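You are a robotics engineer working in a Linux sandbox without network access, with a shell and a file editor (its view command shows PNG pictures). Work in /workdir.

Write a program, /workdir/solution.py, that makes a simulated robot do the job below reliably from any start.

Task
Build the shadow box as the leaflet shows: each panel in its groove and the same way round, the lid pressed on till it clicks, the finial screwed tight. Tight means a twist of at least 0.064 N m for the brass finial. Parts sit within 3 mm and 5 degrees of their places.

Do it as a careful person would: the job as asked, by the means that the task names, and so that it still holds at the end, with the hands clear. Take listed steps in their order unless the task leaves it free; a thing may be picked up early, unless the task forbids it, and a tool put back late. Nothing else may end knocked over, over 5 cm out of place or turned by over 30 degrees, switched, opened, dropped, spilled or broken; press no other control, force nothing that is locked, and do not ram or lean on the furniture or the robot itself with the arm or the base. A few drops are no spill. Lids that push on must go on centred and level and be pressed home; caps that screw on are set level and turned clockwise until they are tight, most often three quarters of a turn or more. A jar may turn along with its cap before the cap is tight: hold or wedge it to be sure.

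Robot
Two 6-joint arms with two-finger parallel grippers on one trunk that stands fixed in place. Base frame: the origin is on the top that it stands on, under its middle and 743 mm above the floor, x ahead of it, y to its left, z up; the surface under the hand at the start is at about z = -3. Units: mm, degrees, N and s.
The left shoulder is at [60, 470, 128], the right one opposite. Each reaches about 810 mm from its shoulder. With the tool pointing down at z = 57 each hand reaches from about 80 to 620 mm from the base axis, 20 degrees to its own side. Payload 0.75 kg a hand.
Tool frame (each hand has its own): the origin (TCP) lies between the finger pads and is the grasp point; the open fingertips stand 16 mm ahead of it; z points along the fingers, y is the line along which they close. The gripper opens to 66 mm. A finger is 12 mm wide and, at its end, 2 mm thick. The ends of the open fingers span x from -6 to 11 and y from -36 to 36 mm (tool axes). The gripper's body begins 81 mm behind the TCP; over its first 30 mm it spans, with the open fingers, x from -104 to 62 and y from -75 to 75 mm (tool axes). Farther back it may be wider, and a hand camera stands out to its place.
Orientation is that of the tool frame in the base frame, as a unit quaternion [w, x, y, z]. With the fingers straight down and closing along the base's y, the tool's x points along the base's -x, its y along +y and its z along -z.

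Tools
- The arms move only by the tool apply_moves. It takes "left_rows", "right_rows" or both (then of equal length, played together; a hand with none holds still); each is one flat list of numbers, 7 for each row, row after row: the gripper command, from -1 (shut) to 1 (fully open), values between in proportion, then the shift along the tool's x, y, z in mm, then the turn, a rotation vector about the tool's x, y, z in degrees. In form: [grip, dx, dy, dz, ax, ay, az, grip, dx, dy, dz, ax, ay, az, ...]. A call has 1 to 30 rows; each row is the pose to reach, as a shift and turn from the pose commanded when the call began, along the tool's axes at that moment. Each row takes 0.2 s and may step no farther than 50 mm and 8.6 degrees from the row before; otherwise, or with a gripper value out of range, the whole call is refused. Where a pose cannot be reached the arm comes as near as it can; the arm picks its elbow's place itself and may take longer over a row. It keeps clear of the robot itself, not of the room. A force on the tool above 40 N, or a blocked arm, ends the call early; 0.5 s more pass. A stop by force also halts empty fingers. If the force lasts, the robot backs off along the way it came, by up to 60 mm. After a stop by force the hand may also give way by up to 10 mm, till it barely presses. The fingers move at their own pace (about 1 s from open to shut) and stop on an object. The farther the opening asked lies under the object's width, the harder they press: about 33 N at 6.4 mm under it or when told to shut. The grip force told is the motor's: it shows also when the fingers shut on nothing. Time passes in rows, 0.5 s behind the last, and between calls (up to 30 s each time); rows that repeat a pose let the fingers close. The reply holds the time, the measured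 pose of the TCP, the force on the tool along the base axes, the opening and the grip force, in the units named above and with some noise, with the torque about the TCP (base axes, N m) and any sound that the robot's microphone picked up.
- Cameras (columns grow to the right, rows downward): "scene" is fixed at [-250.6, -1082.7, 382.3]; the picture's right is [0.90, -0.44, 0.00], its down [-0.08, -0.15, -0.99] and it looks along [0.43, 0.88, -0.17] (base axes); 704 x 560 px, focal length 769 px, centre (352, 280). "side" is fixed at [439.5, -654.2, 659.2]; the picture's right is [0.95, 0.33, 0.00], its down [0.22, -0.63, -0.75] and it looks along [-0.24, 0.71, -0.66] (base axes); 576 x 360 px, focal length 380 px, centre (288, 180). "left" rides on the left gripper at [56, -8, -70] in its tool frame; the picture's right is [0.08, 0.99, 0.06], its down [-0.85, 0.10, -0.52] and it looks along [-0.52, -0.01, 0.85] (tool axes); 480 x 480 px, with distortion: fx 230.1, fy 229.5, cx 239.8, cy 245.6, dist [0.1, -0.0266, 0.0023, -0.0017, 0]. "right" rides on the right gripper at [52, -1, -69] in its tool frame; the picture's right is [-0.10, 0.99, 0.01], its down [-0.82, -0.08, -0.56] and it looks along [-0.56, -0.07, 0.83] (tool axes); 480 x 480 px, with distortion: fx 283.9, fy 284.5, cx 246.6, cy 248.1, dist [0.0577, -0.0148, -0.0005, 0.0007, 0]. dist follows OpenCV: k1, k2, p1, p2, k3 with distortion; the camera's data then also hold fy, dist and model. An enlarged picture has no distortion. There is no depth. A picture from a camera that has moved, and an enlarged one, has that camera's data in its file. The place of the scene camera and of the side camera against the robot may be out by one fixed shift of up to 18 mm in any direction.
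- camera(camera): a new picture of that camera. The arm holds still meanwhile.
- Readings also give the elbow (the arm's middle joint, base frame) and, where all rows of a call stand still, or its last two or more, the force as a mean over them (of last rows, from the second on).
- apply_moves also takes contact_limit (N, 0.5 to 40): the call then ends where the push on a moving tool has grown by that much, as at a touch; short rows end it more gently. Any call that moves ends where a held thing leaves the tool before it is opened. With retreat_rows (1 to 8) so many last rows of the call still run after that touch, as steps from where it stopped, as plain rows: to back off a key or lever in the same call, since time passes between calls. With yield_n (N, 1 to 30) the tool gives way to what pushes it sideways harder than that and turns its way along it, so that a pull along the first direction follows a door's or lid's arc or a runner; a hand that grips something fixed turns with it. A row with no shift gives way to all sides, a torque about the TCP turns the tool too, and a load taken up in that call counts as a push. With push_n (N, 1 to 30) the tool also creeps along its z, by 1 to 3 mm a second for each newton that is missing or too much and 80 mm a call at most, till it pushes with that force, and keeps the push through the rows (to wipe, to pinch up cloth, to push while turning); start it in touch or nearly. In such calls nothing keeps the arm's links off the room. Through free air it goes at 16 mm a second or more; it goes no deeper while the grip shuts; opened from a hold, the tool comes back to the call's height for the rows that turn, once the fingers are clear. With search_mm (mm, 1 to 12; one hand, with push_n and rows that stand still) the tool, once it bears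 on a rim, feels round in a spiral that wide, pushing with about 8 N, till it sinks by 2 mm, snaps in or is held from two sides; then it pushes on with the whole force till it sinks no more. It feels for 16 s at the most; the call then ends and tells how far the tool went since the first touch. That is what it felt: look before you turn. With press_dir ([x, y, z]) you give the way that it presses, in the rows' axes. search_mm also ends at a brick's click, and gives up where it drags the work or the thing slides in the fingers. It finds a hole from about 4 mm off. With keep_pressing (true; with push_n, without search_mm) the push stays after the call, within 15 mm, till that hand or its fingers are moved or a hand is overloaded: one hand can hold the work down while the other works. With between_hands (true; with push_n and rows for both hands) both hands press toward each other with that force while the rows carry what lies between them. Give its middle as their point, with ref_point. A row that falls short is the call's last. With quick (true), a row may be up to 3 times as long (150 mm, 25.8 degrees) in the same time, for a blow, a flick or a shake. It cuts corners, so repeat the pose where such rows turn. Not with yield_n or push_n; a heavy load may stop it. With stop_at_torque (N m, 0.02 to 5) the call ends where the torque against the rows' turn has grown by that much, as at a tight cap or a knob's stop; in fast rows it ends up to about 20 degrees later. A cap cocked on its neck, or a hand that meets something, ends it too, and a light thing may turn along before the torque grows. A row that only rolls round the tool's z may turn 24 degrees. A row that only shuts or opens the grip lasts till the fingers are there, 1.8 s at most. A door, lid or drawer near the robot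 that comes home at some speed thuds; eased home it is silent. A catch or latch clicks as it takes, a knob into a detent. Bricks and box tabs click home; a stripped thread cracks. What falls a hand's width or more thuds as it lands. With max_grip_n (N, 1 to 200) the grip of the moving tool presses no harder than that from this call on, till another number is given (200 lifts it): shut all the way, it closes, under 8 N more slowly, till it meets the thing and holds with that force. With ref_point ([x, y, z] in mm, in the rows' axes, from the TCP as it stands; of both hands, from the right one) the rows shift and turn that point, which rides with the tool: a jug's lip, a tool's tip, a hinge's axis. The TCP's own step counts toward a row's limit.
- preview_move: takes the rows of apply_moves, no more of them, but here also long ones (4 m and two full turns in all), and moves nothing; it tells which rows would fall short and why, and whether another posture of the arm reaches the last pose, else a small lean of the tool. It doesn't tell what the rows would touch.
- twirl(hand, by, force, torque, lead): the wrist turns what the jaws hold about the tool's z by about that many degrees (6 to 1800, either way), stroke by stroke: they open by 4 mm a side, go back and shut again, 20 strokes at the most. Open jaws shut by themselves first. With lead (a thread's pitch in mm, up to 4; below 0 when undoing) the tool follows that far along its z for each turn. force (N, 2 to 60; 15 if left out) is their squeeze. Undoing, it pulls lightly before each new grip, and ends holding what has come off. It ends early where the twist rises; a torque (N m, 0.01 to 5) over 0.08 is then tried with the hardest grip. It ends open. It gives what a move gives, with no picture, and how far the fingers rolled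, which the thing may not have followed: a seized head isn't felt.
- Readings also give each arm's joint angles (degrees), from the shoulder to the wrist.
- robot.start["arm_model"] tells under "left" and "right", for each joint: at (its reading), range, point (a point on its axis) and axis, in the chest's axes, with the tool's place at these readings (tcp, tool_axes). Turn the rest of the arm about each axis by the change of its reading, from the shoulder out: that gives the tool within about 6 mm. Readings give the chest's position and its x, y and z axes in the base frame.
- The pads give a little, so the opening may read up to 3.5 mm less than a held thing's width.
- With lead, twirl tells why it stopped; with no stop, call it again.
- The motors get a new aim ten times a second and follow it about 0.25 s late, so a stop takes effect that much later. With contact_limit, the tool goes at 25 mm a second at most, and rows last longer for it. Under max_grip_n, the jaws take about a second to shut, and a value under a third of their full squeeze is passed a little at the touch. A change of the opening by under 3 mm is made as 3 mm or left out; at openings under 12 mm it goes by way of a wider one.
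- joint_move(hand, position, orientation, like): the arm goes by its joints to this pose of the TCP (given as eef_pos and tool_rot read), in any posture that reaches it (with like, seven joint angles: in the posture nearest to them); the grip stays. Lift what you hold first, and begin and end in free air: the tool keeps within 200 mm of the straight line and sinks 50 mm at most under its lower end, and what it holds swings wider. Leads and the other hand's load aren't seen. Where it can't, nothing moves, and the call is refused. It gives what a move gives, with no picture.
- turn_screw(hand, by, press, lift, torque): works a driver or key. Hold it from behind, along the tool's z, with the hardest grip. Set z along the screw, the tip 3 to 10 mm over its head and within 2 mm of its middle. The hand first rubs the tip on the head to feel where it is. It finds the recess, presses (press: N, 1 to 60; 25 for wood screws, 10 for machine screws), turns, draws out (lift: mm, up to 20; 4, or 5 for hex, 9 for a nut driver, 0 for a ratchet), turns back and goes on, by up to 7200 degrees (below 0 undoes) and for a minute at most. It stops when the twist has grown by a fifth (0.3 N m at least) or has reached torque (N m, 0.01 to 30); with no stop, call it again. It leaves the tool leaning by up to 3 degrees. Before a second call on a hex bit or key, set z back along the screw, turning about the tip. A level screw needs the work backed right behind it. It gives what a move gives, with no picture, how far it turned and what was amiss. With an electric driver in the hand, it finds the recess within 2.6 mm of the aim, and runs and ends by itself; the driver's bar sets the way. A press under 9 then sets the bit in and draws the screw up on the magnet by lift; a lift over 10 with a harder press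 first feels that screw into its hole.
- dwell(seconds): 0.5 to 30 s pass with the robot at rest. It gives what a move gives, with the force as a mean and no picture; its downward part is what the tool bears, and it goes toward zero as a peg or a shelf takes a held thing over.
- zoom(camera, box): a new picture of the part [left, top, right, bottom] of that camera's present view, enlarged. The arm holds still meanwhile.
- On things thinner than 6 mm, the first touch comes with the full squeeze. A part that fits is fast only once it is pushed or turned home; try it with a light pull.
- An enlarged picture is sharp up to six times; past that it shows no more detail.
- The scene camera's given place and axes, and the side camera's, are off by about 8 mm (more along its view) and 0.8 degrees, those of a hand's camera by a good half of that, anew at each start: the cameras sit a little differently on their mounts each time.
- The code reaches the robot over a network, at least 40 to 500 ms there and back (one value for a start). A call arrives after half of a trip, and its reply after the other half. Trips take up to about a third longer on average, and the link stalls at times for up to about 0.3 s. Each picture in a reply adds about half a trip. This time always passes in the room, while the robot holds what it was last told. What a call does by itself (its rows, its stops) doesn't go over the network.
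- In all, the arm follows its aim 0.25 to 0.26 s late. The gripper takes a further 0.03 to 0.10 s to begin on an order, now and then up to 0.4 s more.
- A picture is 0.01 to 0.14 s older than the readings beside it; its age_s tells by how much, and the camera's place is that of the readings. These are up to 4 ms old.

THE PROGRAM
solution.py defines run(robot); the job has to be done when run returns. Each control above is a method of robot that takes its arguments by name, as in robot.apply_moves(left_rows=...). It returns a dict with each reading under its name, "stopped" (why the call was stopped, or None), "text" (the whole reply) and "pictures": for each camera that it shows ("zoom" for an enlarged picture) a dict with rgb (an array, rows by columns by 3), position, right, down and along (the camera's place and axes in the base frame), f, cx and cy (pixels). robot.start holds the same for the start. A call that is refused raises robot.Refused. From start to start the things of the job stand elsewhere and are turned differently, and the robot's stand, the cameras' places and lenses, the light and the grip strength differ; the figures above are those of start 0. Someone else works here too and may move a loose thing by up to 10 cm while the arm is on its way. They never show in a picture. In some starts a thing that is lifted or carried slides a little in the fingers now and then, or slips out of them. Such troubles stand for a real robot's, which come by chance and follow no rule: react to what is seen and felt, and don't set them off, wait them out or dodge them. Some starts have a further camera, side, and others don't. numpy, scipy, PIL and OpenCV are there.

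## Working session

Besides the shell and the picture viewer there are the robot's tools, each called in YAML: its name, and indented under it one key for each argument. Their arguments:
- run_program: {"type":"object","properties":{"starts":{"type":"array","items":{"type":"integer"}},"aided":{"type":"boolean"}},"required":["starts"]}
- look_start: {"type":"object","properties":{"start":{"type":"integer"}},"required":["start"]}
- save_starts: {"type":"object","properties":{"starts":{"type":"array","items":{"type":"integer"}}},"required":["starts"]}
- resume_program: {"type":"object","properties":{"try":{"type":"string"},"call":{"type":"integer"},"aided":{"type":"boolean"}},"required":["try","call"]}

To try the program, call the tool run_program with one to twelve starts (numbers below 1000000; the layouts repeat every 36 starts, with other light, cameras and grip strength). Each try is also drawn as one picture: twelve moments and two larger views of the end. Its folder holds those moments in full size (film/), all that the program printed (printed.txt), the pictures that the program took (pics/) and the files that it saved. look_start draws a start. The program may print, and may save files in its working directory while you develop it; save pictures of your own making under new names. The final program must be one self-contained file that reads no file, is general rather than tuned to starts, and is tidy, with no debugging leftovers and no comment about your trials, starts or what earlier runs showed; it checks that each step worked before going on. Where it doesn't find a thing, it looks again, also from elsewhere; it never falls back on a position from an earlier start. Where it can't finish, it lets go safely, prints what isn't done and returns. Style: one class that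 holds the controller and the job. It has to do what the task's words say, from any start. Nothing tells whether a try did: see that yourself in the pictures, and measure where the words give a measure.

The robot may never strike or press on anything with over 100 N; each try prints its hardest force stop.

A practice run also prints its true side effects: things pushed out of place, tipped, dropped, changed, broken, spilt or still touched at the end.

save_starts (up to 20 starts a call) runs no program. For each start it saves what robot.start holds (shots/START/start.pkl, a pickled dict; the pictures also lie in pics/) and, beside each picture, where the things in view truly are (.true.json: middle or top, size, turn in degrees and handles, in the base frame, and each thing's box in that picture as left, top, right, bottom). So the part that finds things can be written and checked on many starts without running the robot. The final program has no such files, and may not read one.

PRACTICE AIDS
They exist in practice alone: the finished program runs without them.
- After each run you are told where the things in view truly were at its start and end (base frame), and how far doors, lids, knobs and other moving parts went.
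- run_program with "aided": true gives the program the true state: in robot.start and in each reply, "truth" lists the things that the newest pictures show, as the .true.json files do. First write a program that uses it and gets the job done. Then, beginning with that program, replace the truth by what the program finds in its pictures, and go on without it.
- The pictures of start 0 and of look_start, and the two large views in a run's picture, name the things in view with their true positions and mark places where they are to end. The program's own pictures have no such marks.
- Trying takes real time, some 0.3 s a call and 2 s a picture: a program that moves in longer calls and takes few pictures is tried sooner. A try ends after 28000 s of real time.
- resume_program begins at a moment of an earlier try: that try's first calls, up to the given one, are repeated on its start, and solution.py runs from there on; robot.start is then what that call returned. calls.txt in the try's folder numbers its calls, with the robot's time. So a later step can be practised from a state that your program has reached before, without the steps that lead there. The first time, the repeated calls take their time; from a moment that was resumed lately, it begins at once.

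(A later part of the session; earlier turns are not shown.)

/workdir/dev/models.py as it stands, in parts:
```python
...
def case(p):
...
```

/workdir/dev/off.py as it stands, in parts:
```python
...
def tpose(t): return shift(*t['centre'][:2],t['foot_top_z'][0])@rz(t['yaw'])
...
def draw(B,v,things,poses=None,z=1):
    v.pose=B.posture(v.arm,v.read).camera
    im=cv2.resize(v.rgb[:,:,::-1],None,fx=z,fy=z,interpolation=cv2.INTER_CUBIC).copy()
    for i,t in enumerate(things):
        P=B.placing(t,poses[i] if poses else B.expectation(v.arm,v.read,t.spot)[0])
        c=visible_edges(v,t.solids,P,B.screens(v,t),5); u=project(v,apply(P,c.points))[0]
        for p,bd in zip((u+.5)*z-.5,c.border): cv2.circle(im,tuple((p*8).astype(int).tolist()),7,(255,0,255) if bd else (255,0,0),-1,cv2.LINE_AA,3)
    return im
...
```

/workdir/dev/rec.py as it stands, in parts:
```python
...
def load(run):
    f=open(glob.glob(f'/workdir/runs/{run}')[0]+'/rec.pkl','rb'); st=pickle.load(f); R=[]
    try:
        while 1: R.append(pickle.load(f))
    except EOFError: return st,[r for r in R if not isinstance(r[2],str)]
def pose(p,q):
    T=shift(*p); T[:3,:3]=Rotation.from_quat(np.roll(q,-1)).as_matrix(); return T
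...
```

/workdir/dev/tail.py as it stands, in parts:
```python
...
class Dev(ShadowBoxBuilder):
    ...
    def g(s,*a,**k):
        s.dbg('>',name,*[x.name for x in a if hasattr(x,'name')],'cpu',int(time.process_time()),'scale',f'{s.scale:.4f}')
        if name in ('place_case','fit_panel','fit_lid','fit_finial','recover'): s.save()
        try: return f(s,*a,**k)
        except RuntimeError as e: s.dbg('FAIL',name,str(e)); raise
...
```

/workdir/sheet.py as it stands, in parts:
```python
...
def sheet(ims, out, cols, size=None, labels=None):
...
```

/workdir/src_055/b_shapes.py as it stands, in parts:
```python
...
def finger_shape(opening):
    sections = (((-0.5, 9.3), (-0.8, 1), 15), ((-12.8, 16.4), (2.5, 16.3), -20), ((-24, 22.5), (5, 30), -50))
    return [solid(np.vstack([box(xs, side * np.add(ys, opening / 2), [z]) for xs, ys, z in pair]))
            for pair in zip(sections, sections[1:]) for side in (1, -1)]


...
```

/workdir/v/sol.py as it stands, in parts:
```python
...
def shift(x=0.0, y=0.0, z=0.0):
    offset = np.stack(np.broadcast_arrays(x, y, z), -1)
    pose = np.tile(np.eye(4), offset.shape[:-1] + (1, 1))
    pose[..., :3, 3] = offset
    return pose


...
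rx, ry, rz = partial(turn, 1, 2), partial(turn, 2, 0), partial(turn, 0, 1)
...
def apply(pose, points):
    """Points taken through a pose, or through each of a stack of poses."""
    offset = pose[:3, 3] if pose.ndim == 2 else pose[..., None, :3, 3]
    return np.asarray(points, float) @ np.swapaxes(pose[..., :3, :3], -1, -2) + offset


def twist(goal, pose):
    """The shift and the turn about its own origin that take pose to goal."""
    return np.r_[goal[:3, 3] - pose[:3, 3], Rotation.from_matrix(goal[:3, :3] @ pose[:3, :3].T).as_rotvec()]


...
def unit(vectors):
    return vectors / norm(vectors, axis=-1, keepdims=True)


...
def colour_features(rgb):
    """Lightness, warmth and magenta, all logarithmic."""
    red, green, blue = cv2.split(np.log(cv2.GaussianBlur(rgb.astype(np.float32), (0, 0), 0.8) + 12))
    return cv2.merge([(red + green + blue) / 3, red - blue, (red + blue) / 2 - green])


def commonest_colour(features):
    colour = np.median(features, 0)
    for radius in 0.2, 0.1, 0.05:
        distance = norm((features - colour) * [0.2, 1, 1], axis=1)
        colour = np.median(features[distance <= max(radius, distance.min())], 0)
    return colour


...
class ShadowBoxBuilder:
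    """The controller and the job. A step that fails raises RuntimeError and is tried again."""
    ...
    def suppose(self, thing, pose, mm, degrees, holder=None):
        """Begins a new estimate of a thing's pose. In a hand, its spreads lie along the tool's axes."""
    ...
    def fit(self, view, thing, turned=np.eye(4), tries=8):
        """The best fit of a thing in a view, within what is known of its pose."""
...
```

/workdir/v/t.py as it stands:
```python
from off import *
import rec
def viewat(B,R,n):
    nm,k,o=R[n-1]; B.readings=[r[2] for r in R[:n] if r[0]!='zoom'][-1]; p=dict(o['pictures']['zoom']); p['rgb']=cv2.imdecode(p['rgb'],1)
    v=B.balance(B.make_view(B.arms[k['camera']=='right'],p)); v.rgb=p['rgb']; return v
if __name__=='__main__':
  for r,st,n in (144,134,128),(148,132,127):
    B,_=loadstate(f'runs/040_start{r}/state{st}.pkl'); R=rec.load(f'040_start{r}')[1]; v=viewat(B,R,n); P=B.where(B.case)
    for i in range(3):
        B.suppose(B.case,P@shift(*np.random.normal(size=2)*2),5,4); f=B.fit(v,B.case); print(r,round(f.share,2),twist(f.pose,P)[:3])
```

```bash
cd /workdir; head -c 6000 runs/059_start245/log.txt; cat dev/tail.py
```

```text
[0 t0] > calibrate cpu 0 scale 1.0000
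[32 t57] > find case cpu 0 scale 1.0000
[32 t57]   see 31 r case 0.82 291 [ 0.9  0.2  1.3 -0.   0.   5.5] misfit 9.06
[32 t57]   MISS 17 l case 0.51 293 [0. 0. 0. 0. 0. 0.]
[32 t57]   see 14 l case 0.65 285 [-1.5 17.4 -5.5 -0.   0.   0.1] misfit 4.73
[32 t57]   see 28 r case 0.80 207 [-0.  -1.1 -1.8 -0.   0.   0.2] misfit 0.24
[32 t57]   see 22 r case 0.82 126 [ 1.8  1.5 -0.4 -0.  -0.   0.5] misfit 0.33
[32 t57]   see 25 r case 0.81 92 [-0.5 -1.4  0.  -0.   0.   0. ] misfit 0.78
[32 t57]   MISS 11 l case 0.30 103 [0. 0. 0. 0. 0. 0.]
[32 t57]   MISS 8 l case 0.52 104 [0. 0. 0. 0. 0. 0.]
[32 t57] > find leaflet cpu 14 scale 1.0199
[32 t57]   see 25 r leaflet 0.81 207 [ 3.  -0.8  0.   0.  -0.   1.4] misfit 1.40
[32 t57]   see 31 r leaflet 0.78 197 [-0.5  1.6  1.6 -0.  -0.   0.2] misfit 0.52
[32 t57]   see 22 r leaflet 0.92 150 [-0.5 -1.9 -0.8  0.  -0.   0. ] misfit 1.64
[32 t57]   see 28 r leaflet 0.86 151 [-0.9 -2.5  0.5 -0.   0.  -0. ] misfit 0.88
[32 t57]   see 17 l leaflet 0.74 151 [-4.   3.4  1.2 -0.  -0.   0.6] misfit 0.52
[32 t57]   see 14 l leaflet 0.96 58 [ 1.7 -1.1 -0.5  0.  -0.  -0.2] misfit 0.82
[32 t57]   MISS 11 l leaflet 0.26 82 [0. 0. 0. 0. 0. 0.]
[32 t57]   MISS 8 l leaflet 0.52 36 [0. 0. 0. 0. 0. 0.]
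[42 t97] > find case cpu 16 scale 1.0000
[42 t97]   see 41 r case 0.90 503 [-0.2  1.   2.5 -0.   0.   0.1] misfit 0.85
[42 t97]   see 31 r case 0.81 292 [ 0.3 -3.4 -0.9  0.   0.  -0.3] misfit 0.41
[42 t97]   see 28 r case 0.92 171 [-0.1 -0.2  0.  -0.  -0.   0. ] misfit 0.35
[42 t97]   see 14 l case 0.65 286 [ 0.2  3.8 -2.7 -0.   0.   0.2] misfit 1.59
[42 t97]   see 17 l case 0.63 294 [ 3.  -0.5  0.7 -0.   0.  -0. ] misfit 3.38
[42 t97]   see 22 r case 0.82 128 [-0.4 -1.   0.1 -0.   0.  -0. ] misfit 0.42
[42 t97]   MISS 36 l case 0.38 460 [0. 0. 0. 0. 0. 0.]
[42 t97]   see 25 r case 0.83 86 [-0.1 -0.1  0.  -0.   0.  -0. ] misfit 0.48
[42 t97]   MISS 11 l case 0.03 69 [0. 0. 0. 0. 0. 0.]
[42 t97]   MISS 8 l case 0.29 97 [0. 0. 0. 0. 0. 0.]
[47 t124]   MISS 47 l case 0.51 342 [0. 0. 0. 0. 0. 0.]
[52 t139]   MISS 52 l case 0.44 603 [0. 0. 0. 0. 0. 0.]
[57 t154]   MISS 57 l case 0.54 556 [0. 0. 0. 0. 0. 0.]
[62 t170]   MISS 62 l case 0.34 606 [0. 0. 0. 0. 0. 0.]
[65 t176]   MISS 65 l case 0.45 630 [0. 0. 0. 0. 0. 0.]
[68 t183]   MISS 68 l case 0.39 733 [0. 0. 0. 0. 0. 0.]
[69 t188] FAIL calibrate the case was not seen well enough
[69 t188] > recover cpu 34 scale 1.0195
[69 t188] > clear_hands cpu 34 scale 1.0195
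[69 t188] > calibrate cpu 34 scale 1.0195
[99 t237] > find case cpu 35 scale 1.0000
[99 t237]   see 98 r case 0.78 285 [ 0.9  0.2  1.1 -0.   0.   5.4] misfit 9.32
[99 t237]   MISS 84 l case 0.52 293 [0. 0. 0. 0. 0. 0.]
[99 t237]   see 81 l case 0.66 292 [-0.8 17.2 -5.4 -0.   0.  -0. ] misfit 4.47
[99 t237]   see 95 r case 0.76 204 [ 0.4 -0.8 -1.6 -0.   0.   0.3] misfit 0.22
[99 t237]   see 89 r case 0.87 124 [ 1.9  2.  -0.8 -0.  -0.   0.6] misfit 0.39
[99 t237]   see 92 r case 0.82 88 [-0.  -0.5 -0.  -0.  -0.   0. ] misfit 0.29
[99 t237]   MISS 78 l case 0.13 126 [0. 0. 0. 0. 0. 0.]
[99 t237]   MISS 75 l case 0.49 103 [0. 0. 0. 0. 0. 0.]
[99 t237] > find leaflet cpu 50 scale 1.0195
[99 t237]   see 92 r leaflet 0.85 206 [ 3.  -0.6 -0.3  0.  -0.   1.6] misfit 1.39
[99 t237]   see 95 r leaflet 0.84 155 [ 0.3 -1.5 -0.3 -0.   0.  -0.1] misfit 0.41
[99 t237]   see 98 r leaflet 0.73 188 [-1.5 -1.2  1.1 -0.  -0.  -0. ] misfit 0.60
[99 t237]   see 89 r leaflet 0.89 153 [ 0.5 -0.1 -0.5  0.  -0.   0.1] misfit 1.37
[99 t237]   see 84 l leaflet 0.72 151 [-4.4  3.3  1.4 -0.  -0.   0.6] misfit 0.73
[99 t237]   see 81 l leaflet 0.94 63 [ 1.7 -1.2  0.2  0.  -0.  -0.1] misfit 1.02
[99 t237]   MISS 78 l leaflet 0.26 72 [0. 0. 0. 0. 0. 0.]
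[99 t237]   MISS 75 l leaflet 0.49 32 [0. 0. 0. 0. 0. 0.]
[109 t278] > find case cpu 52 scale 1.0000
[109 t278]   see 108 r case 0.91 504 [ 0.4  2.6  3.  -0.   0.  -0.7] misfit 1.33
[109 t278]   see 98 r case 0.78 284 [ 0.1 -1.2 -0.9  0.   0.  -0.1] misfit 0.26
[109 t278]   see 95 r case 0.88 175 [-0.6 -1.8 -0.3 -0.  -0.  -0. ] misfit 0.42
[109 t278]   see 81 l case 0.64 289 [ 0.9  3.1 -2.  -0.   0.   0.1] misfit 1.49
[109 t278]   see 84 l case 0.65 294 [ 2.4 -0.8  0.1 -0.   0.  -0.1] misfit 3.45
[109 t278]   see 89 r case 0.86 130 [-0.5 -1.5  0.4 -0.   0.  -0.1] misfit 1.13
[109 t278]   see 92 r case 0.82 85 [ 0.2  0.4 -0.2 -0.  -0.   0. ] misfit 1.09
[109 t278]   MISS 103 l case 0.34 520 [0. 0. 0. 0. 0. 0.]
[109 t278]   MISS 78 l case 0.04 69 [0. 0. 0. 0. 0. 0.]
[109 t278]   MISS 75 l case 0.32 95 [0. 0. 0. 0. 0. 0.]
[114 t304]   MISS 114 l case 0.51 310 [0. 0. 0. 0. 0. 0.]
[119 t319]   MISS 119 l case 0.28 582 [0. 0. 0. 0. 0. 0.]
[124 t335]   MISS 124 l case 0.43 586 [0. 0. 0. 0. 0. 0.]
[129 t351]   MISS 129 l case 0.30 620 [0. 0. 0. 0. 0. 0.]
[133 t361]   MISS 133 l case 0.52 607 [0. 0. 0. 0. 0. 0.]
[136 t367]   MISS 136 l case 0.38 715 [0. 0. 0. 0. 0. 0.]
[137 t372] FAIL calibrate the case was not seen well enough
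[137 t372] > recover cpu 70 scale 1.0198
[137 t372] > clear_hands cpu 70 scale 1.0198
[137 t372] > calibrate cpu 70 scale 1.0198
[167 t422] > find case cpu 71 scale 1.0000
[167 t422]   see 166 r case 0.77 288 [ 0.9  0.2  1.1 -0.   0.   5.5] misfit 9.14
[167 t422]   MISS 152 l case 0.48 294 [0. 0. 0. 0. 0. 0.]
[167 t422]   see 149 l case 0.65 286 [-1.1 17.7 -5.4 -0.   0.   0. ] misfit 4.72
[167 t422]   see 163 r case 0.77 208 [ 0.3 -0.9 -1.6 -0.   0.   0.2] misfit 0.28
[167 t422]   see 157 r case 0.92 123 [ 2.4  2.3 -0.7 -0.  -0.   0.7] misfit 0.43
[167 t422]   MISS 146 l case 0.38 103 [0. 0. 0. 0. 0. 0.]
[167 t422]   see 160 r case 0.81 92 [-0.5 -1.7  0.2 -0.   0.   0. ] misfit 0.67
[167 t422]   MISS 143 l case 0.49 105 [0. 0. 0. 0. 0. 0.]
[167 t422] > find leaflet cpu 82 scale 1.0207
[167 t422]   see 160 r leaflet 0.85 207 [ 2.9 -0.7  0.1  0.  -0.   1.2] misfit 1.13
[167 t422]   see 157 r leaflet 0.89 153 [ 0.7 -0.4 -0.7  0.  -0.   0.2] misfit 1.61
[167 t422]   see 166 r leaflet 0.81 182 [-1.9  0.5  2.1 -

# ======== dev tail
import pickle, time, os, sys, traceback
np.set_printoptions(suppress=True,precision=1,linewidth=220)
cv2.setNumThreads(1)
class Rec:
    def __init__(s,r): s.r=r; s.start=r.start; s.Refused=r.Refused; s.f=open('rec.pkl','wb'); pickle.dump(r.start,s.f); s.n=0; s.last=r.start
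    def __getattr__(s,name):
        def f(**kw):
            try: out=getattr(s.r,name)(**kw)
            except s.Refused as e: pickle.dump((name,kw,str(e)),s.f); raise
            s.n+=1; o=dict(out); o['pictures']={k:{**p,'rgb':cv2.imencode('.png',p['rgb'])[1]} for k,p in (out.get('pictures') or {}).items()}
            pickle.dump((name,kw,o),s.f); s.f.flush(); s.last=out; return out
        return f
class Dev(ShadowBoxBuilder):
    nv=0; draw_all=False; out='.'
    def dbg(s,*a):
        print(f"[{s.robot.n} t{s.readings['t']:.0f}]",*[np.array2string(x.ravel()) if isinstance(x,np.ndarray) else f'{x:.2f}' if isinstance(x,float) else x for x in a],file=s.log,flush=True)
        if a[0]=='mark': s.save()
    def save(s):
        pickle.dump(({k:v for k,v in s.__dict__.items() if k not in('robot','log','survey','lastfit','out')},None,s.robot.start),open(f'{s.out}/state{s.robot.n}.pkl','wb'))
    def make_view(s,arm,p):
        v=super().make_view(arm,p); v.rgb=p['rgb']; s.nv+=1; v.id=s.robot.n
        for t in s.robot.last.get('truth') or []: s.truth[t['name']]=t
        return v
    def fit(s,*a,**k):
        s.lastfit=super().fit(*a,**k); return s.lastfit
    def overlay(s,v,t,pose,tag=''):
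        im=v.rgb[:,:,::-1].copy(); P=s.placing(t,pose); c=visible_edges(v,t.solids,P,s.screens(v,t),6)
        for p,bd in zip(project(v,apply(P,c.points))[0],c.border): cv2.circle(im,tuple((p*8).astype(int).tolist()),7,(255,0,255) if bd else (255,0,0),-1,cv2.LINE_AA,3)
        cv2.imwrite(f'{s.out}/o{v.id:03d}_{t.name.split()[0]}{tag}.jpg',im)
    def see(s,v,t):
        before=s.expectation(v.arm,v.read,t.spot)[0]; ok=super().see(v,t); f=s.lastfit
        s.dbg('  see' if ok else '  MISS',v.id,v.arm.name[0],t.name,f.share,f.count,twist(s.expectation(v.arm,v.read,t.spot)[0],before)*[1,1,1,57,57,57],*(['misfit',s.sightings[-1].misfit] if ok else []))
        if s.draw_all or not ok: s.overlay(v,t,f.pose,'' if ok else '_x')
        if f.share>.5:
            u=np.random.default_rng(1).integers(0,480,(3000,2)); d,p,_=cast(v,u*1.,[(t.solids,s.placing(t,f.pose))]); k=(p>=0)&(d<cast(v,u*1.,s.screens(v,t))[0])
            pickle.dump((t.name,v.id,f.share,p[k][:40],v.features[u[k,1],u[k,0]][:40]),open(s.out+'/col.pkl','ab'))
        if t.spot.holder and 'pane' in t.name:
            X,Z=np.meshgrid(np.arange(-75,75,.25),np.arange(5,-105,-.25)); u=project(v,apply(s.placing(t,f.pose),np.stack([X,0*X,Z],-1)))[0]
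            cv2.imwrite(f'{s.out}/r{v.id:03d}_{t.name.split()[0]}.jpg',cv2.remap(v.rgb[:,:,::-1],u.astype(np.float32),None,cv2.INTER_CUBIC))
        return ok
    def miss(s,*a):
        m=super().miss(*a); s.trims.append(m); return m
    trims=[]
    def approach(s,*a,**k):
        s.trims=[]; r=super().approach(*a,**k); s.dbg('  approach',*s.trims); return r
    def hover(s,*a,**k):
        s.trims=[]; r=super().hover(*a,**k); s.dbg('  hover',*s.trims); return r
    def call(s,control,*arm,**kw):
        try: super().call(control,*arm,**kw)
        finally:
            x=[l for l in s.readings.get('text','').split('\n') if l and not l.startswith(('t:','head','left_','right_','chest','left joints','right joints','stops so'))]
            if x: s.dbg('  TEXT',x)
    def grip(s,arm,o):
        r=super().grip(arm,o)
        if o==0: s.dbg('  grip',r)
        return r
    def locate_panel(s,p,V):
        ok=super().locate_panel(p,V); t=s.truth.get(p.name,{})
        s.dbg('located',*([s.middle(p),lean(s.where(p))] if ok else [ok]),'true',t.get('centre'),t.get('tilt')); return ok
def traced(name):
    f=getattr(ShadowBoxBuilder,name)
    def g(s,*a,**k):
        s.dbg('>',name,*[x.name for x in a if hasattr(x,'name')],'cpu',int(time.process_time()),'scale',f'{s.scale:.4f}')
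        if name in ('place_case','fit_panel','fit_lid','fit_finial','recover'): s.save()
        try: return f(s,*a,**k)
        except RuntimeError as e: s.dbg('FAIL',name,str(e)); raise
    setattr(Dev,name,g)
for n in 'calibrate find_parts check_lid check_finial clear_hands find find_panels find_again pick place_case fit_panel fit_lid fit_finial stand_finial screw_finial recover drag hoist examine hand_over take_panel'.split():
    if hasattr(ShadowBoxBuilder,n): traced(n)
def run(robot):
    B=Dev(Rec(robot)); B.log=open('log.txt','w'); B.truth={}
    try: B.run()
    except RuntimeError as e: print('ERR',e)
    finally: B.dbg('END cpu',int(time.process_time()))
def resumed(robot,path):
    D,_,st=pickle.load(open(path,'rb')); R=Rec(robot); R.start=st; B=Dev(R); B.__dict__.update(D); B.log=open('log.txt','w'); B.at_rest=False
    R.n=int(path.split('state')[-1][:-4]); return B
def tr(s,*names):
    r=s.robot.camera(camera='scene')
    for t in r.get('truth') or []:
        if any(n in t['name'] for n in names): print('   TRUE',t['name'],t['centre'],t['yaw'],t['tilt'],t['foot_top_z'])
def st(s,arm,tag):
    print(tag,s.robot.n,'tip',apply(s.posture(arm).tool,(4.4,0,15)),'F',s.readings[arm.name+'_wrist_force'],'open',s.readings[arm.name+'_opening'])
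```

```bash
cd /workdir; grep -n "def snap" -A22 src/e_motion.py; grep -n "def finger_shape" -A14 src/b_shapes.py; cat > v/q7.py <<'E'
from off import *
import rec
sys.path.append('/workdir/v')
from t import viewat
ims=[]
for run in '059_start245','059_start246':
  st,R=rec.load(run); B=ShadowBoxBuilder(Record(start=st)); B.dbg=lambda *a:None
  for a in B.arms:
    p=st['pictures'][a.name]; print({k:v for k,v in p.items() if k!='rgb'}); print(a.mount)
    im=p['rgb'][:,:,::-1].copy()
    for s in finger_shape(66):
        for e in s.edges:
            P=apply(inv(a.mount),np.linspace(e[0],e[1],20)); P=P[P[:,2]>20]
            if len(P):
              u=cv2.projectPoints(P,np.zeros(3),np.zeros(3),np.array([[p['f'],0,p['cx']],[0,p.get('fy',p['f']),p['cy']],[0,0,1]]),np.array(p.get('dist',[0]*5),float))[0][:,0]
              for x in u: 
                if abs(x).max()<1e4: cv2.circle(im,tuple(x.astype(int).tolist()),1,(0,0,255),-1)
    ims.append(im)
  for n in 14,31,36,41,47,62:
    if 'zoom' in R[n-1][2]['pictures']: print(n,R[n-1][1],{k:v for k,v in R[n-1][2]['pictures']['zoom'].items() if k!='rgb'})
sheet(ims,'/workdir/v/a.png',2,(480,480),['']*4)
E
./py v/q7.py
```

```text
235:    def snap(self, arm, target=None, radius=0.0):
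236-        """A view from a hand's camera: all of it, or enlarged round a target."""
237-        if not self.at_rest:
238-            self.readings, self.at_rest = self.robot.dwell(seconds=0.5), True
239-        lens = self.robot.start['pictures'][arm.name]
240-        width = len(lens['rgb'])
241-        middle, half = np.full(2, width / 2), width / 2
242-        if target is not None:
243-            local = apply(inv(self.posture(arm).camera), target)
244-            slopes = local[:2] / max(local[2], 1)
245-            half = np.clip(lens['f'] * radius / norm(local) * (1 + slopes @ slopes), 40, half)
246-            slopes *= 1 + lens.get('dist', [0])[0] * slopes @ slopes
247-            middle = np.clip(slopes * lens['f'] + (lens['cx'], lens['cy']), half, width - half)
248-        reply = self.robot.zoom(camera=arm.name, box=np.r_[middle - half, middle + half].astype(int).tolist())
249-        view = self.make_view(arm, reply['pictures']['zoom'])
250-        return view if arm.tone is None else self.balance(view)
251-
252-    def look(self, arm, target, toward, distance, radius=1e3, past=(), fresh=False):
253-        """Takes a hand's camera to about a distance from a target, in about a direction, and gives its view.
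254-
255-        The things in past may lie in the line of sight. With fresh, postures unlike earlier ones are preferred.
256-        """
257-        count, uniform = 5000, self.random.uniform
127:def finger_shape(opening):
128-    sections = (((-0.5, 9.3), (-0.8, 1), 15), ((-12.8, 16.4), (2.5, 16.3), -20), ((-24, 22.5), (5, 30), -50))
129-    return [solid(np.vstack([box(xs, side * np.add(ys, opening / 2), [z]) for xs, ys, z in pair]))
130-            for pair in zip(sections, sections[1:]) for side in (1, -1)]
131-
132-
133-# From the back groove to the front one, each as the leaflet shows it from the front.
134-PANELS = {
135-    'sky panel': [solid(box(both(70), both(1.5), (-100, 0)), NAVY),
136-                  solid(prism(ring(7.3, 12) + (33, -22.2), 1, (-1.51, -1.5)), YELLOW)],
137-    'hills panel': panel_shape(WHITE, 48, (-61, 48, -61, 63, -50, 66.5, -36, 69, -22, 65.5, 8, 48),
138-                               (6, 48, 28, 56.5, 46, 60, 61, 57.5, 61, 48)),
139-    'village panel': panel_shape(RED, 28, (-41, 28, -41, 43.5, -30, 51.5, -19, 43.5, -19, 28),
140-                                 (-14, 28, -14, 49, -4, 57, 6, 49, 6, 28), (14, 28, 14, 60, 19.5, 80, 25, 60, 25, 28),
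141-                                 (25, 28, 25, 44, 36, 52.5, 48, 44, 48, 28)),
{'position': array([264.2, 158.4, 307.2]), 'right': array([0.07, 1.  , 0.01]), 'down': array([ 0.83, -0.06,  0.55]), 'along': array([ 0.55, -0.03, -0.83]), 'f': 254.3, 'cx': 242.2, 'cy': 242.9, 'fy': 254.2, 'dist': array([ 0.07, -0.03, -0.  , -0.  ,  0.  ]), 'model': 'radial', 'age_s': 0.021}
[[ -0.06  -0.83  -0.56  52.25]
 [  1.    -0.05  -0.04  -0.18]
 [  0.    -0.56   0.83 -68.09]
 [  0.     0.     0.     1.  ]]
{'position': array([ 223.4, -102.2,  346.2]), 'right': array([0.11, 0.99, 0.04]), 'down': array([ 0.84, -0.11,  0.53]), 'along': array([ 0.53, -0.03, -0.85]), 'f': 251.6, 'cx': 251.9, 'cy': 237.8, 'fy': 251.8, 'dist': array([ 0.05, -0.02,  0.  ,  0.  ,  0.  ]), 'model': 'radial', 'age_s': 0.035}
[[ -0.12  -0.83  -0.54  47.72]
 [  0.99  -0.13  -0.02  -3.28]
 [ -0.05  -0.54   0.84 -65.68]
 [  0.     0.     0.     1.  ]]
14 {'camera': 'left', 'box': [0, 0, 480, 480]} {'position': array([230.3, 207.9, 382.3]), 'right': array([ 1.  , -0.06,  0.01]), 'down': array([-0.05, -0.65,  0.76]), 'along': array([-0.04, -0.76, -0.65]), 'f': 264.1, 'cx': 241.0, 'cy': 242.0, 'age_s': 0.037}
31 {'camera': 'right', 'box': [0, 0, 480, 480]} {'position': array([ 167.8, -232.5,  371. ]), 'right': array([-0.34,  0.93,  0.1 ]), 'down': array([0.54, 0.11, 0.84]), 'along': array([ 0.77,  0.34, -0.54]), 'f': 257.7, 'cx': 252.4, 'cy': 237.6, 'age_s': 0.045}
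36 {'camera': 'left', 'box': [57, 0, 435, 377]} {'position': array([345. , 244.2, 280.9]), 'right': array([-0.95, -0.1 ,  0.3 ]), 'down': array([-0.18,  0.95, -0.26]), 'along': array([-0.26, -0.3 , -0.92]), 'f': 333.3, 'cx': 234.5, 'cy': 305.7, 'age_s': 0.047}
41 {'camera': 'right', 'box': [66, 0, 436, 369]} {'position': array([226. , -96.5, 277.5]), 'right': array([ 0.97, -0.08,  0.25]), 'down': array([-0.01, -0.96, -0.28]), 'along': array([ 0.26,  0.27, -0.93]), 'f': 333.2, 'cx': 241.3, 'cy': 307.3, 'age_s': 0.04}
47 {'camera': 'left', 'box': [25, 0, 428, 402]} {'position': array([282.4, 156.2, 314.5]), 'right': array([-0.62, -0.71,  0.34]), 'down': array([-0.71,  0.69,  0.14]), 'along': array([-0.33, -0.16, -0.93]), 'f': 313.4, 'cx': 257.2, 'cy': 287.3, 'age_s': 0.027}
62 {'camera': 'left', 'box': [83, 0, 362, 279]} {'position': array([286.5, 313.4, 222.1]), 'right': array([-0.3 , -0.48,  0.83]), 'down': array([-0.9 ,  0.43, -0.08]), 'along': array([-0.32, -0.77, -0.56]), 'f': 446.6, 'cx': 272.3, 'cy': 409.7, 'age_s': 0.039}
{'position': array([267.8, 158.7, 355.2]), 'right': array([-0.08,  1.  , -0.01]), 'down': array([0.77, 0.07, 0.63]), 'along': array([ 0.63,  0.05, -0.77]), 'f': 292.4, 'cx': 243.7, 'cy': 250.9, 'fy': 293.8, 'dist': array([ 0.05,  0.01, -0.  ,  0.  ,  0.  ]), 'model': 'radial', 'age_s': 0.054}
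[[  0.09  -0.76  -0.64  50.38]
 [  1.     0.08   0.04   3.74]
 [  0.03  -0.64   0.77 -68.44]
 [  0.     0.     0.     1.  ]]
{'position': array([ 280.1, -114.9,  305.7]), 'right': array([ 0.06,  1.  , -0.03]), 'down': array([ 0.83, -0.04,  0.55]), 'along': array([ 0.55, -0.06, -0.83]), 'f': 275.1, 'cx': 237.3, 'cy': 238.3, 'fy': 274.9, 'dist': array([ 0.06, -0.03,  0.  , -0.  ,  0.  ]), 'model': 'radial', 'age_s': 0.026}
[[ -0.07  -0.82  -0.56  53.02]
 [  1.    -0.05  -0.05  -0.24]
 [  0.01  -0.56   0.83 -69.46]
 [  0.     0.     0.     1.  ]]
```

View /workdir/v/a.png

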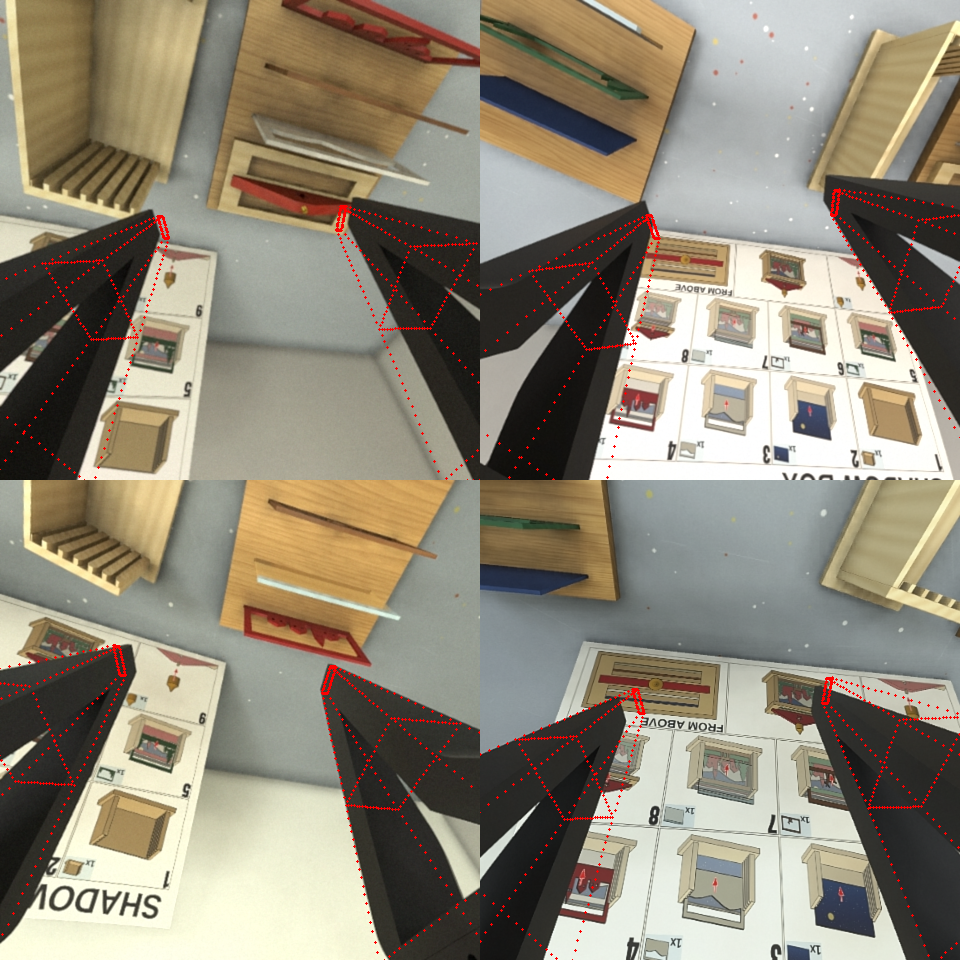

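```bash
cd /workdir; cat > v/q8.py <<'E'
from off import *
import rec
sys.path.append('/workdir/v')
from t import viewat
st,R=rec.load('059_start245'); B=ShadowBoxBuilder(Record(start=st)); B.dbg=lambda *a:None
T=[t for t in st['truth'] if 'case' in t['name']][0]; print(T['size'],T['foot_top_z'],T['yaw']); P=tpose(T); sc=max(T['size'][:2])/176
for a in B.arms: a.tone=np.zeros(3)
for a,ns in zip(B.arms,((8,11,14),(22,25,28))):
    V=[]
    for n in ns:
        p=dict(R[n-1][2]['pictures']['zoom']); V.append(colour_features(cv2.imdecode(p['rgb'],1)))
    a.tone=commonest_colour(np.vstack([v[:180:4,::4].reshape(-1,3) for v in V])); print(a.name,a.tone)
ims=[];out=[]
for n in 14,17,36,47,52,57,62,65,68:
    v=viewat(B,R,n); B.unknowns[0]=sc; B.unknowns[1]=P[2,3]; B.case.flat=False
    F=[]
    for d in 0,10,20,30,40:
      for yaw in 0,180:
        B.suppose(B.case,shift(*unit(v.pose[:3,3]-P[:3,3])*d)@P@rz(yaw),4,2); F.append(B.fit(v,B.case,tries=5)); F[-1].yaw=yaw
    f=max(F,key=lambda f:f.support)
    cam=P@rz(f.yaw)@inv(f.pose)@v.pose; print(n,v.arm.name,f.yaw,round(f.share,2),f.count,twist(inv(v.pose)@cam,np.eye(4))*[1,1,1,57,57,57],v.read[v.arm.name].round(),[round(g.share,2) for g in F])
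    ims.append(draw(B,v,[B.case],[f.pose])); out.append((v.read,cam,f.share))
pickle.dump(out,open('v/q8.pkl','wb'))
sheet(ims,'/workdir/v/a.png',3,(480,480),['']*9)
E
time ./py v/q8.py
```

```text
[181.0, 95.0, 118.0] [-4.0, 114.0] 159.0
left [ 5.31 -0.03  0.01]
right [ 5.49 -0.06 -0.01]
14 left 180 0.63 353 [-2.72  5.15 17.56  3.49  5.64 -1.23] [-59.  -4.  76.  -8.  95.  30.] [np.float64(0.66), np.float64(0.51), np.float64(0.66), np.float64(0.51), np.float64(0.61), np.float64(0.51), np.float64(0.61), np.float64(0.63), np.float64(0.61), np.float64(0.63)]
17 left 0 0.66 293 [-4.04 19.91  7.89 -1.19  4.7  -0.37] [-68. -18.  92.  16.  87. -41.] [np.float64(0.66), np.float64(0.39), np.float64(0.66), np.float64(0.39), np.float64(0.66), np.float64(0.51), np.float64(0.66), np.float64(0.57), np.float64(0.65), np.float64(0.42)]
36 left 0 0.57 473 [ 6.11 16.37 23.81 -1.41  1.46 -2.19] [ -18.   -8.  120.  -56.   70. -105.] [np.float64(0.44), np.float64(0.35), np.float64(0.57), np.float64(0.36), np.float64(0.57), np.float64(0.45), np.float64(0.58), np.float64(0.4), np.float64(0.58), np.float64(0.36)]
47 left 0 0.5 385 [ 3.83  7.36  6.89  1.13 -1.64 -2.8 ] [-54. -16. 111. -14.  56. 164.] [np.float64(0.5), np.float64(0.31), np.float64(0.5), np.float64(0.44), np.float64(0.5), np.float64(0.44), np.float64(0.48), np.float64(0.33), np.float64(0.48), np.float64(0.21)]
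52 left 0 0.57 647 [ 0.7  -6.04 18.67 -3.12 -1.85 -5.98] [ -24.    7.   94.  -45.   83. -163.] [np.float64(0.53), np.float64(0.35), np.float64(0.55), np.float64(0.35), np.float64(0.55), np.float64(0.43), np.float64(0.56), np.float64(0.41), np.float64(0.57), np.float64(0.42)]
57 left 0 0.56 592 [  8.12   1.88 -12.72   3.58   2.04  -1.17] [-100.  -15.  126.   51.   66.   87.] [np.float64(0.56), np.float64(0.23), np.float64(0.56), np.float64(0.24), np.float64(0.56), np.float64(0.35), np.float64(0.56), np.float64(0.35), np.float64(0.57), np.float64(0.36)]
62 left 0 0.79 684 [-2.7   8.01 25.91 -2.9  -0.77 -2.39] [ -18.  -31.  152.  -83.   50. -138.] [np.float64(0.4), np.float64(0.33), np.float64(0.43), np.float64(0.34), np.float64(0.79), np.float64(0.33), np.float64(0.32), np.float64(0.34), np.float64(0.24), np.float64(0.34)]
65 left 0 0.78 708 [-2.42 -5.56 14.77 -1.71 -1.15 -5.25] [ -58.    6.   75.   -7.   88. -163.] [np.float64(0.39), np.float64(0.24), np.float64(0.38), np.float64(0.24), np.float64(0.44), np.float64(0.24), np.float64(0.78), np.float64(0.24), np.float64(0.78), np.float64(0.24)]
68 left 0 0.62 791 [  6.08 -10.13  10.34  -1.3    3.25   1.74] [-30. -23. 139. -71.  39. -33.] [np.float64(0.62), np.float64(0.61), np.float64(0.62), np.float64(0.61), np.float64(0.62), np.float64(0.61), np.float64(0.62), np.float64(0.6), np.float64(0.62), np.float64(0.27)]
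real	0m14.632s
user	0m14.481s
sys	0m0.139s
```

View /workdir/v/a.png

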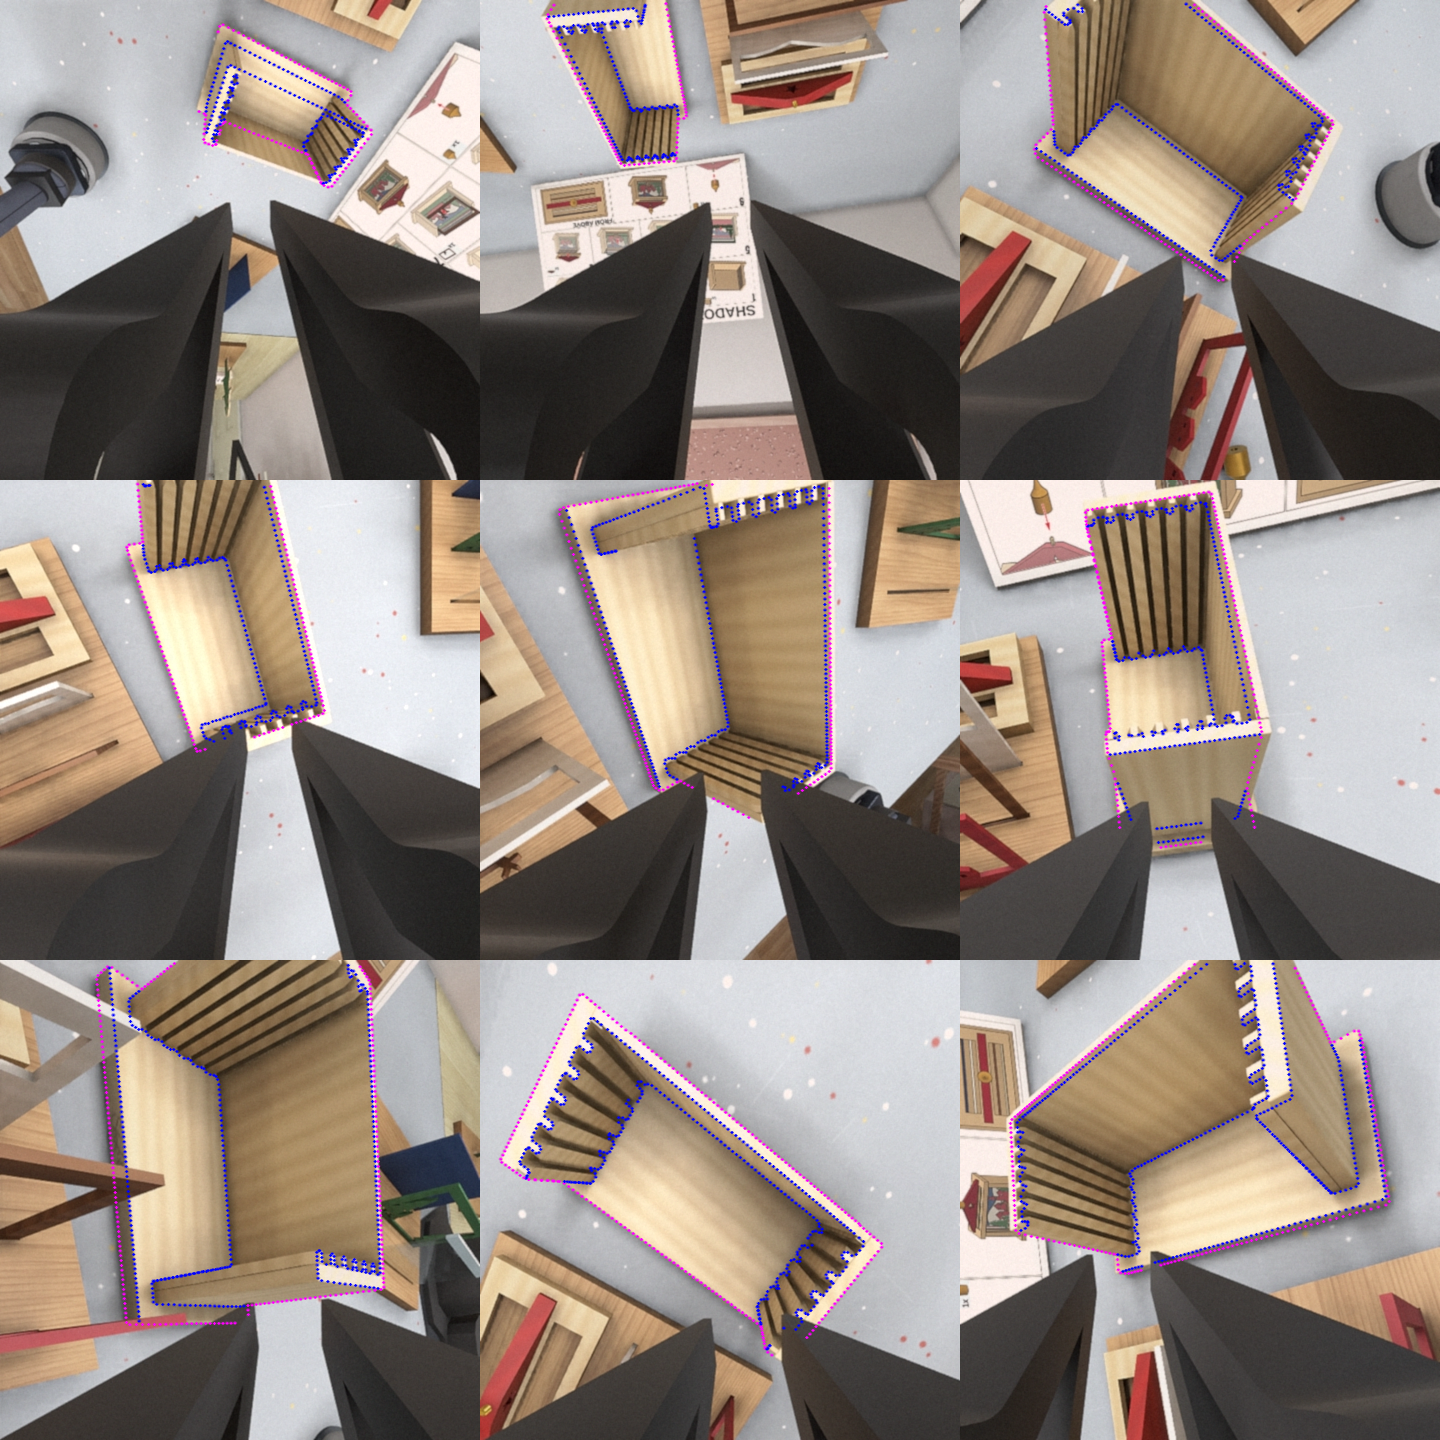

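```bash
cd /workdir; grep -n "PAINTS" -B3 -A16 src/b_shapes.py | head -50; cat > v/q9.py <<'E'
from off import *
import rec,os
for run in sorted(glob.glob('runs/054_*')+glob.glob('runs/059_*')+glob.glob('runs/049_*')):
  if not os.path.exists(run+'/rec.pkl'): continue
  f=open(run+'/rec.pkl','rb'); st=pickle.load(f); R=[pickle.load(f) for i in range(100)]
  out=[]
  for a in 'left','right':
    I=[cv2.imdecode(r[2]['pictures']['zoom']['rgb'],1) for r in R if r[0]=='zoom' and r[1]['camera']==a]
    F=[colour_features(i) for i in I]
    tone=commonest_colour(np.vstack([v[:180:4,::4].reshape(-1,3) for v in F[:3]]))
    w=np.log(267)
    top=[np.percentile(f[...,0],99.5)-w for f in F]
    k=F[-1][...,0]>np.percentile(F[-1][...,0],99)
    out.append(f'{a[0]} table {tone[0]-w:.2f} top {np.min(top[4:]):.3f} {np.max(top):.3f} rgb {np.median(I[-1][k],0).astype(int)} feat {np.median(F[-1][k],0)-tone}')
  print(run[-12:],*out)
E
time ./py v/q9.py
```

```text
1-# ---------------------------------------------------------------------------------------- shapes
2-
3-# Colours against the table's: warmth, its fall with lightness, magenta, their spread; lightness, its spread.
4:PAINTS = np.array([
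5-    [0.13, 0.0, 0.0, 0.09, 0.2, 0.3],
6-    [0.41, 0.25, -0.045, 0.15, 0.0, 1.5],
7-    [0.66, 0.2, 0.0, 0.18, 0.0, 1.5],
8-    [0.95, 0.0, 0.44, 0.35, 0.0, 9.0],
9-    [1.12, 0.0, -0.27, 0.32, 0.0, 9.0],
10-    [0.1, 0.0, 0.0, 0.3, -1.3, 0.45],
11-    [-0.48, 0.0, 0.08, 0.25, -0.9, 0.7],
12-    [0.19, 0.25, -0.02, 0.16, 0.0, 0.7],
13-    [0.05, 0.0, -0.3, 0.2, -0.8, 0.7],
14-    [0.6, 0.15, 0.02, 0.24, -0.8, 0.45],
15-    [0.0, 0.0, -0.02, 0.15, 0.1, 0.45],
16-    [0.5, 0.0, -0.1, 0.4, 0.0, 0.6]])
17:PAPER, WOOD, OAK, RED, BRASS, BLACK, NAVY, WHITE, GREEN, BROWN, FROST, YELLOW = range(len(PAINTS))
18-
19-# Nominal sizes; the kit's common scale is measured.
20-CASE_TOP, CASE_FLOOR, CASE_INNER, CASE_OUTER, CASE_DEPTH = 112.2, 10.7, 70.75, 77.8, 35.5
21-GROOVES = 27.5 - 11 * np.arange(6)
22-PANEL_HALF, PANEL_HEIGHT, PANEL_TOP_IN_SLOT = 70.0, 100.0, 103.2
23-SLOT_ROWS = ((-25, 25, 75), (-75, -25, 25), (5, 45, 85), (-85, -45, -5))
24-LID_SKIRT, GABLE_TOP, STUD_TOP = 7.0, 45.0, 51.6
25-LID_SEAT = CASE_TOP - LID_SKIRT
26-FINIAL_RADIUS, FINIAL_FOOT, FINIAL_POINT = 10.0, 8.0, 22.0
27-TIGHT = 0.064  # N m
28-
29-
30-def box(xs, ys, zs):
31-    return np.array(list(itertools.product(xs, ys, zs)), float)
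32-
33-
049_start216 l table -0.48 top -0.164 -0.006 rgb [240 246 253] feat [ 0.42  0.08 -0.02] r table -0.46 top -0.125 -0.003 rgb [230 220 224] feat [ 0.34  0.07 -0.01]
049_start217 l table -0.30 top -0.156 -0.073 rgb [213 227 218] feat [0.16 0.01 0.01] r table -0.16 top -0.132 -0.001 rgb [255 255 255] feat [0.16 0.03 0.05]
049_start218 l table -0.38 top -0.231 -0.056 rgb [255 253 233] feat [0.3  0.02 0.  ] r table -0.44 top -0.283 -0.152 rgb [216 222 199] feat [ 0.22  0.1  -0.01]
049_start219 l table -0.26 top -0.078 -0.000 rgb [240 247 251] feat [ 0.18  0.03 -0.01] r table -0.23 top -0.104 -0.002 rgb [249 242 241] feat [0.18 0.06 0.  ]
049_start220 l table -0.22 top -0.141 -0.009 rgb [255 255 235] feat [ 0.18 -0.    0.02] r table -0.32 top -0.254 -0.017 rgb [251 250 195] feat [ 0.22  0.27 -0.04]
049_start221 l table -0.35 top -0.198 -0.004 rgb [255 255 254] feat [ 0.35 -0.04  0.01] r table -0.18 top -0.069 -0.000 rgb [255 255 255] feat [0.18 0.02 0.02]
049_start222 l table -0.51 top -0.156 -0.001 rgb [226 224 217] feat [0.38 0.08 0.  ] r table -0.41 top -0.213 -0.000 rgb [247 241 232] feat [0.32 0.09 0.01]
049_start223 l table -0.46 top -0.136 -0.002 rgb [240 254 242] feat [ 0.4   0.05 -0.  ] r table -0.36 top -0.216 -0.001 rgb [234 226 176] feat [ 0.18  0.36 -0.04]
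049_start224 l table -0.40 top -0.132 -0.001 rgb [255 255 230] feat [ 0.36  0.04 -0.  ] r table -0.23 top -0.076 -0.001 rgb [254 255 206] feat [ 0.16  0.18 -0.04]
049_start225 l table -0.19 top -0.064 -0.002 rgb [246 252 246] feat [0.13 0.06 0.01] r table -0.16 top -0.043 -0.001 rgb [255 255 255] feat [0.15 0.13 0.03]
049_start226 l table -0.32 top -0.195 -0.001 rgb [207 212 204] feat [ 0.13 -0.    0.  ] r table -0.40 top -0.220 -0.061 rgb [203 210 197] feat [0.18 0.09 0.01]
049_start227 l table -0.46 top -0.117 -0.015 rgb [221 247 250] feat [0.39 0.06 0.01] r table -0.40 top -0.050 -0.000 rgb [253 248 237] feat [0.36 0.08 0.01]
054_start228 l table -0.39 top -0.171 -0.041 rgb [237 246 231] feat [0.27 0.07 0.02] r table -0.25 top -0.059 -0.001 rgb [253 254 228] feat [ 0.21  0.14 -0.01]
054_start229 l table -0.44 top -0.183 -0.072 rgb [236 219 210] feat [0.3  0.02 0.01] r table -0.45 top -0.235 -0.064 rgb [249 239 230] feat [0.39 0.07 0.  ]
054_start230 l table -0.29 top -0.112 -0.002 rgb [244 228 247] feat [0.21 0.06 0.  ] r table -0.09 top -0.007 -0.001 rgb [255 255 255] feat [ 0.09  0.03 -0.07]
054_start231 l table -0.35 top -0.137 -0.001 rgb [239 242 230] feat [0.22 0.03 0.  ] r table -0.37 top -0.038 -0.001 rgb [255 255 255] feat [0.37 0.07 0.02]
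054_start232 l table -0.46 top -0.112 -0.012 rgb [254 243 237] feat [ 0.41  0.05 -0.01] r table -0.49 top -0.233 -0.074 rgb [228 219 190] feat [ 0.31  0.23 -0.07]
054_start233 l table -0.32 top -0.145 -0.001 rgb [255 249 248] feat [ 0.26  0.03 -0.02] r table -0.27 top -0.091 -0.001 rgb [255 246 223] feat [ 0.21  0.19 -0.07]
054_start234 l table -0.36 top -0.314 -0.012 rgb [227 213 190] feat [ 0.17  0.1  -0.01] r table -0.28 top -0.147 -0.001 rgb [255 250 235] feat [ 0.25  0.05 -0.01]
054_start235 l table -0.19 top -0.220 -0.026 rgb [255 245 203] feat [ 0.09  0.16 -0.07] r table -0.33 top -0.221 -0.131 rgb [241 233 198] feat [ 0.2   0.18 -0.05]
054_start236 l table -0.53 top -0.149 -0.001 rgb [247 229 227] feat [ 0.42  0.05 -0.03] r table -0.43 top -0.092 -0.001 rgb [251 244 246] feat [ 0.4   0.04 -0.02]
054_start237 l table -0.35 top -0.112 -0.000 rgb [253 255 248] feat [0.32 0.07 0.01] r table -0.31 top -0.096 -0.002 rgb [245 251 241] feat [0.28 0.09 0.  ]
054_start238 l table -0.21 top -0.091 -0.000 rgb [255 255 255] feat [ 0.21 -0.   -0.03] r table -0.20 top -0.081 -0.001 rgb [255 255 236] feat [ 0.18  0.06 -0.07]
054_start239 l table -0.26 top -0.168 -0.012 rgb [222 210 212] feat [ 0.09 -0.01  0.  ] r table -0.26 top -0.173 -0.006 rgb [255 235 224] feat [ 0.19  0.08 -0.02]
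059_start240 l table -0.39 top -0.185 -0.004 rgb [244 234 228] feat [0.32 0.06 0.02] r table -0.42 top -0.254 -0.031 rgb [229 215 206] feat [0.26 0.07 0.02]
059_start241 l table -0.32 top -0.212 -0.004 rgb [253 251 239] feat [0.29 0.05 0.02] r table -0.23 top -0.191 -0.001 rgb [241 243 237] feat [0.17 0.06 0.02]
059_start242 l table -0.31 top -0.124 -0.004 rgb [255 255 253] feat [ 0.31 -0.04 -0.02] r table -0.27 top -0.137 -0.017 rgb [231 224 220] feat [ 0.15  0.1  -0.  ]
059_start243 l table -0.40 top -0.190 -0.001 rgb [255 255 255] feat [0.4  0.01 0.04] r table -0.45 top -0.195 -0.001 rgb [255 248 239] feat [0.42 0.05 0.04]
059_start244 l table -0.48 top -0.153 -0.014 rgb [241 243 227] feat [0.4  0.06 0.01] r table -0.40 top -0.073 -0.001 rgb [255 255 249] feat [0.39 0.05 0.04]
059_start245 l table -0.27 top -0.170 -0.020 rgb [255 251 245] feat [ 0.25  0.07 -0.01] r table -0.09 top -0.001 -0.000 rgb [255 255 255] feat [0.09 0.06 0.01]
059_start246 l table -0.32 top -0.131 -0.001 rgb [255 228 215] feat [ 0.19  0.1  -0.01] r table -0.40 top -0.155 -0.033 rgb [238 239 203] feat [ 0.28  0.22 -0.07]
059_start247 l table -0.50 top -0.158 -0.055 rgb [253 239 196] feat [ 0.39  0.26 -0.07] r table -0.36 top -0.083 -0.000 rgb [255 255 245] feat [ 0.34  0.12 -0.  ]
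real	0m6.584s
user	0m5.677s
sys	0m0.382s
```

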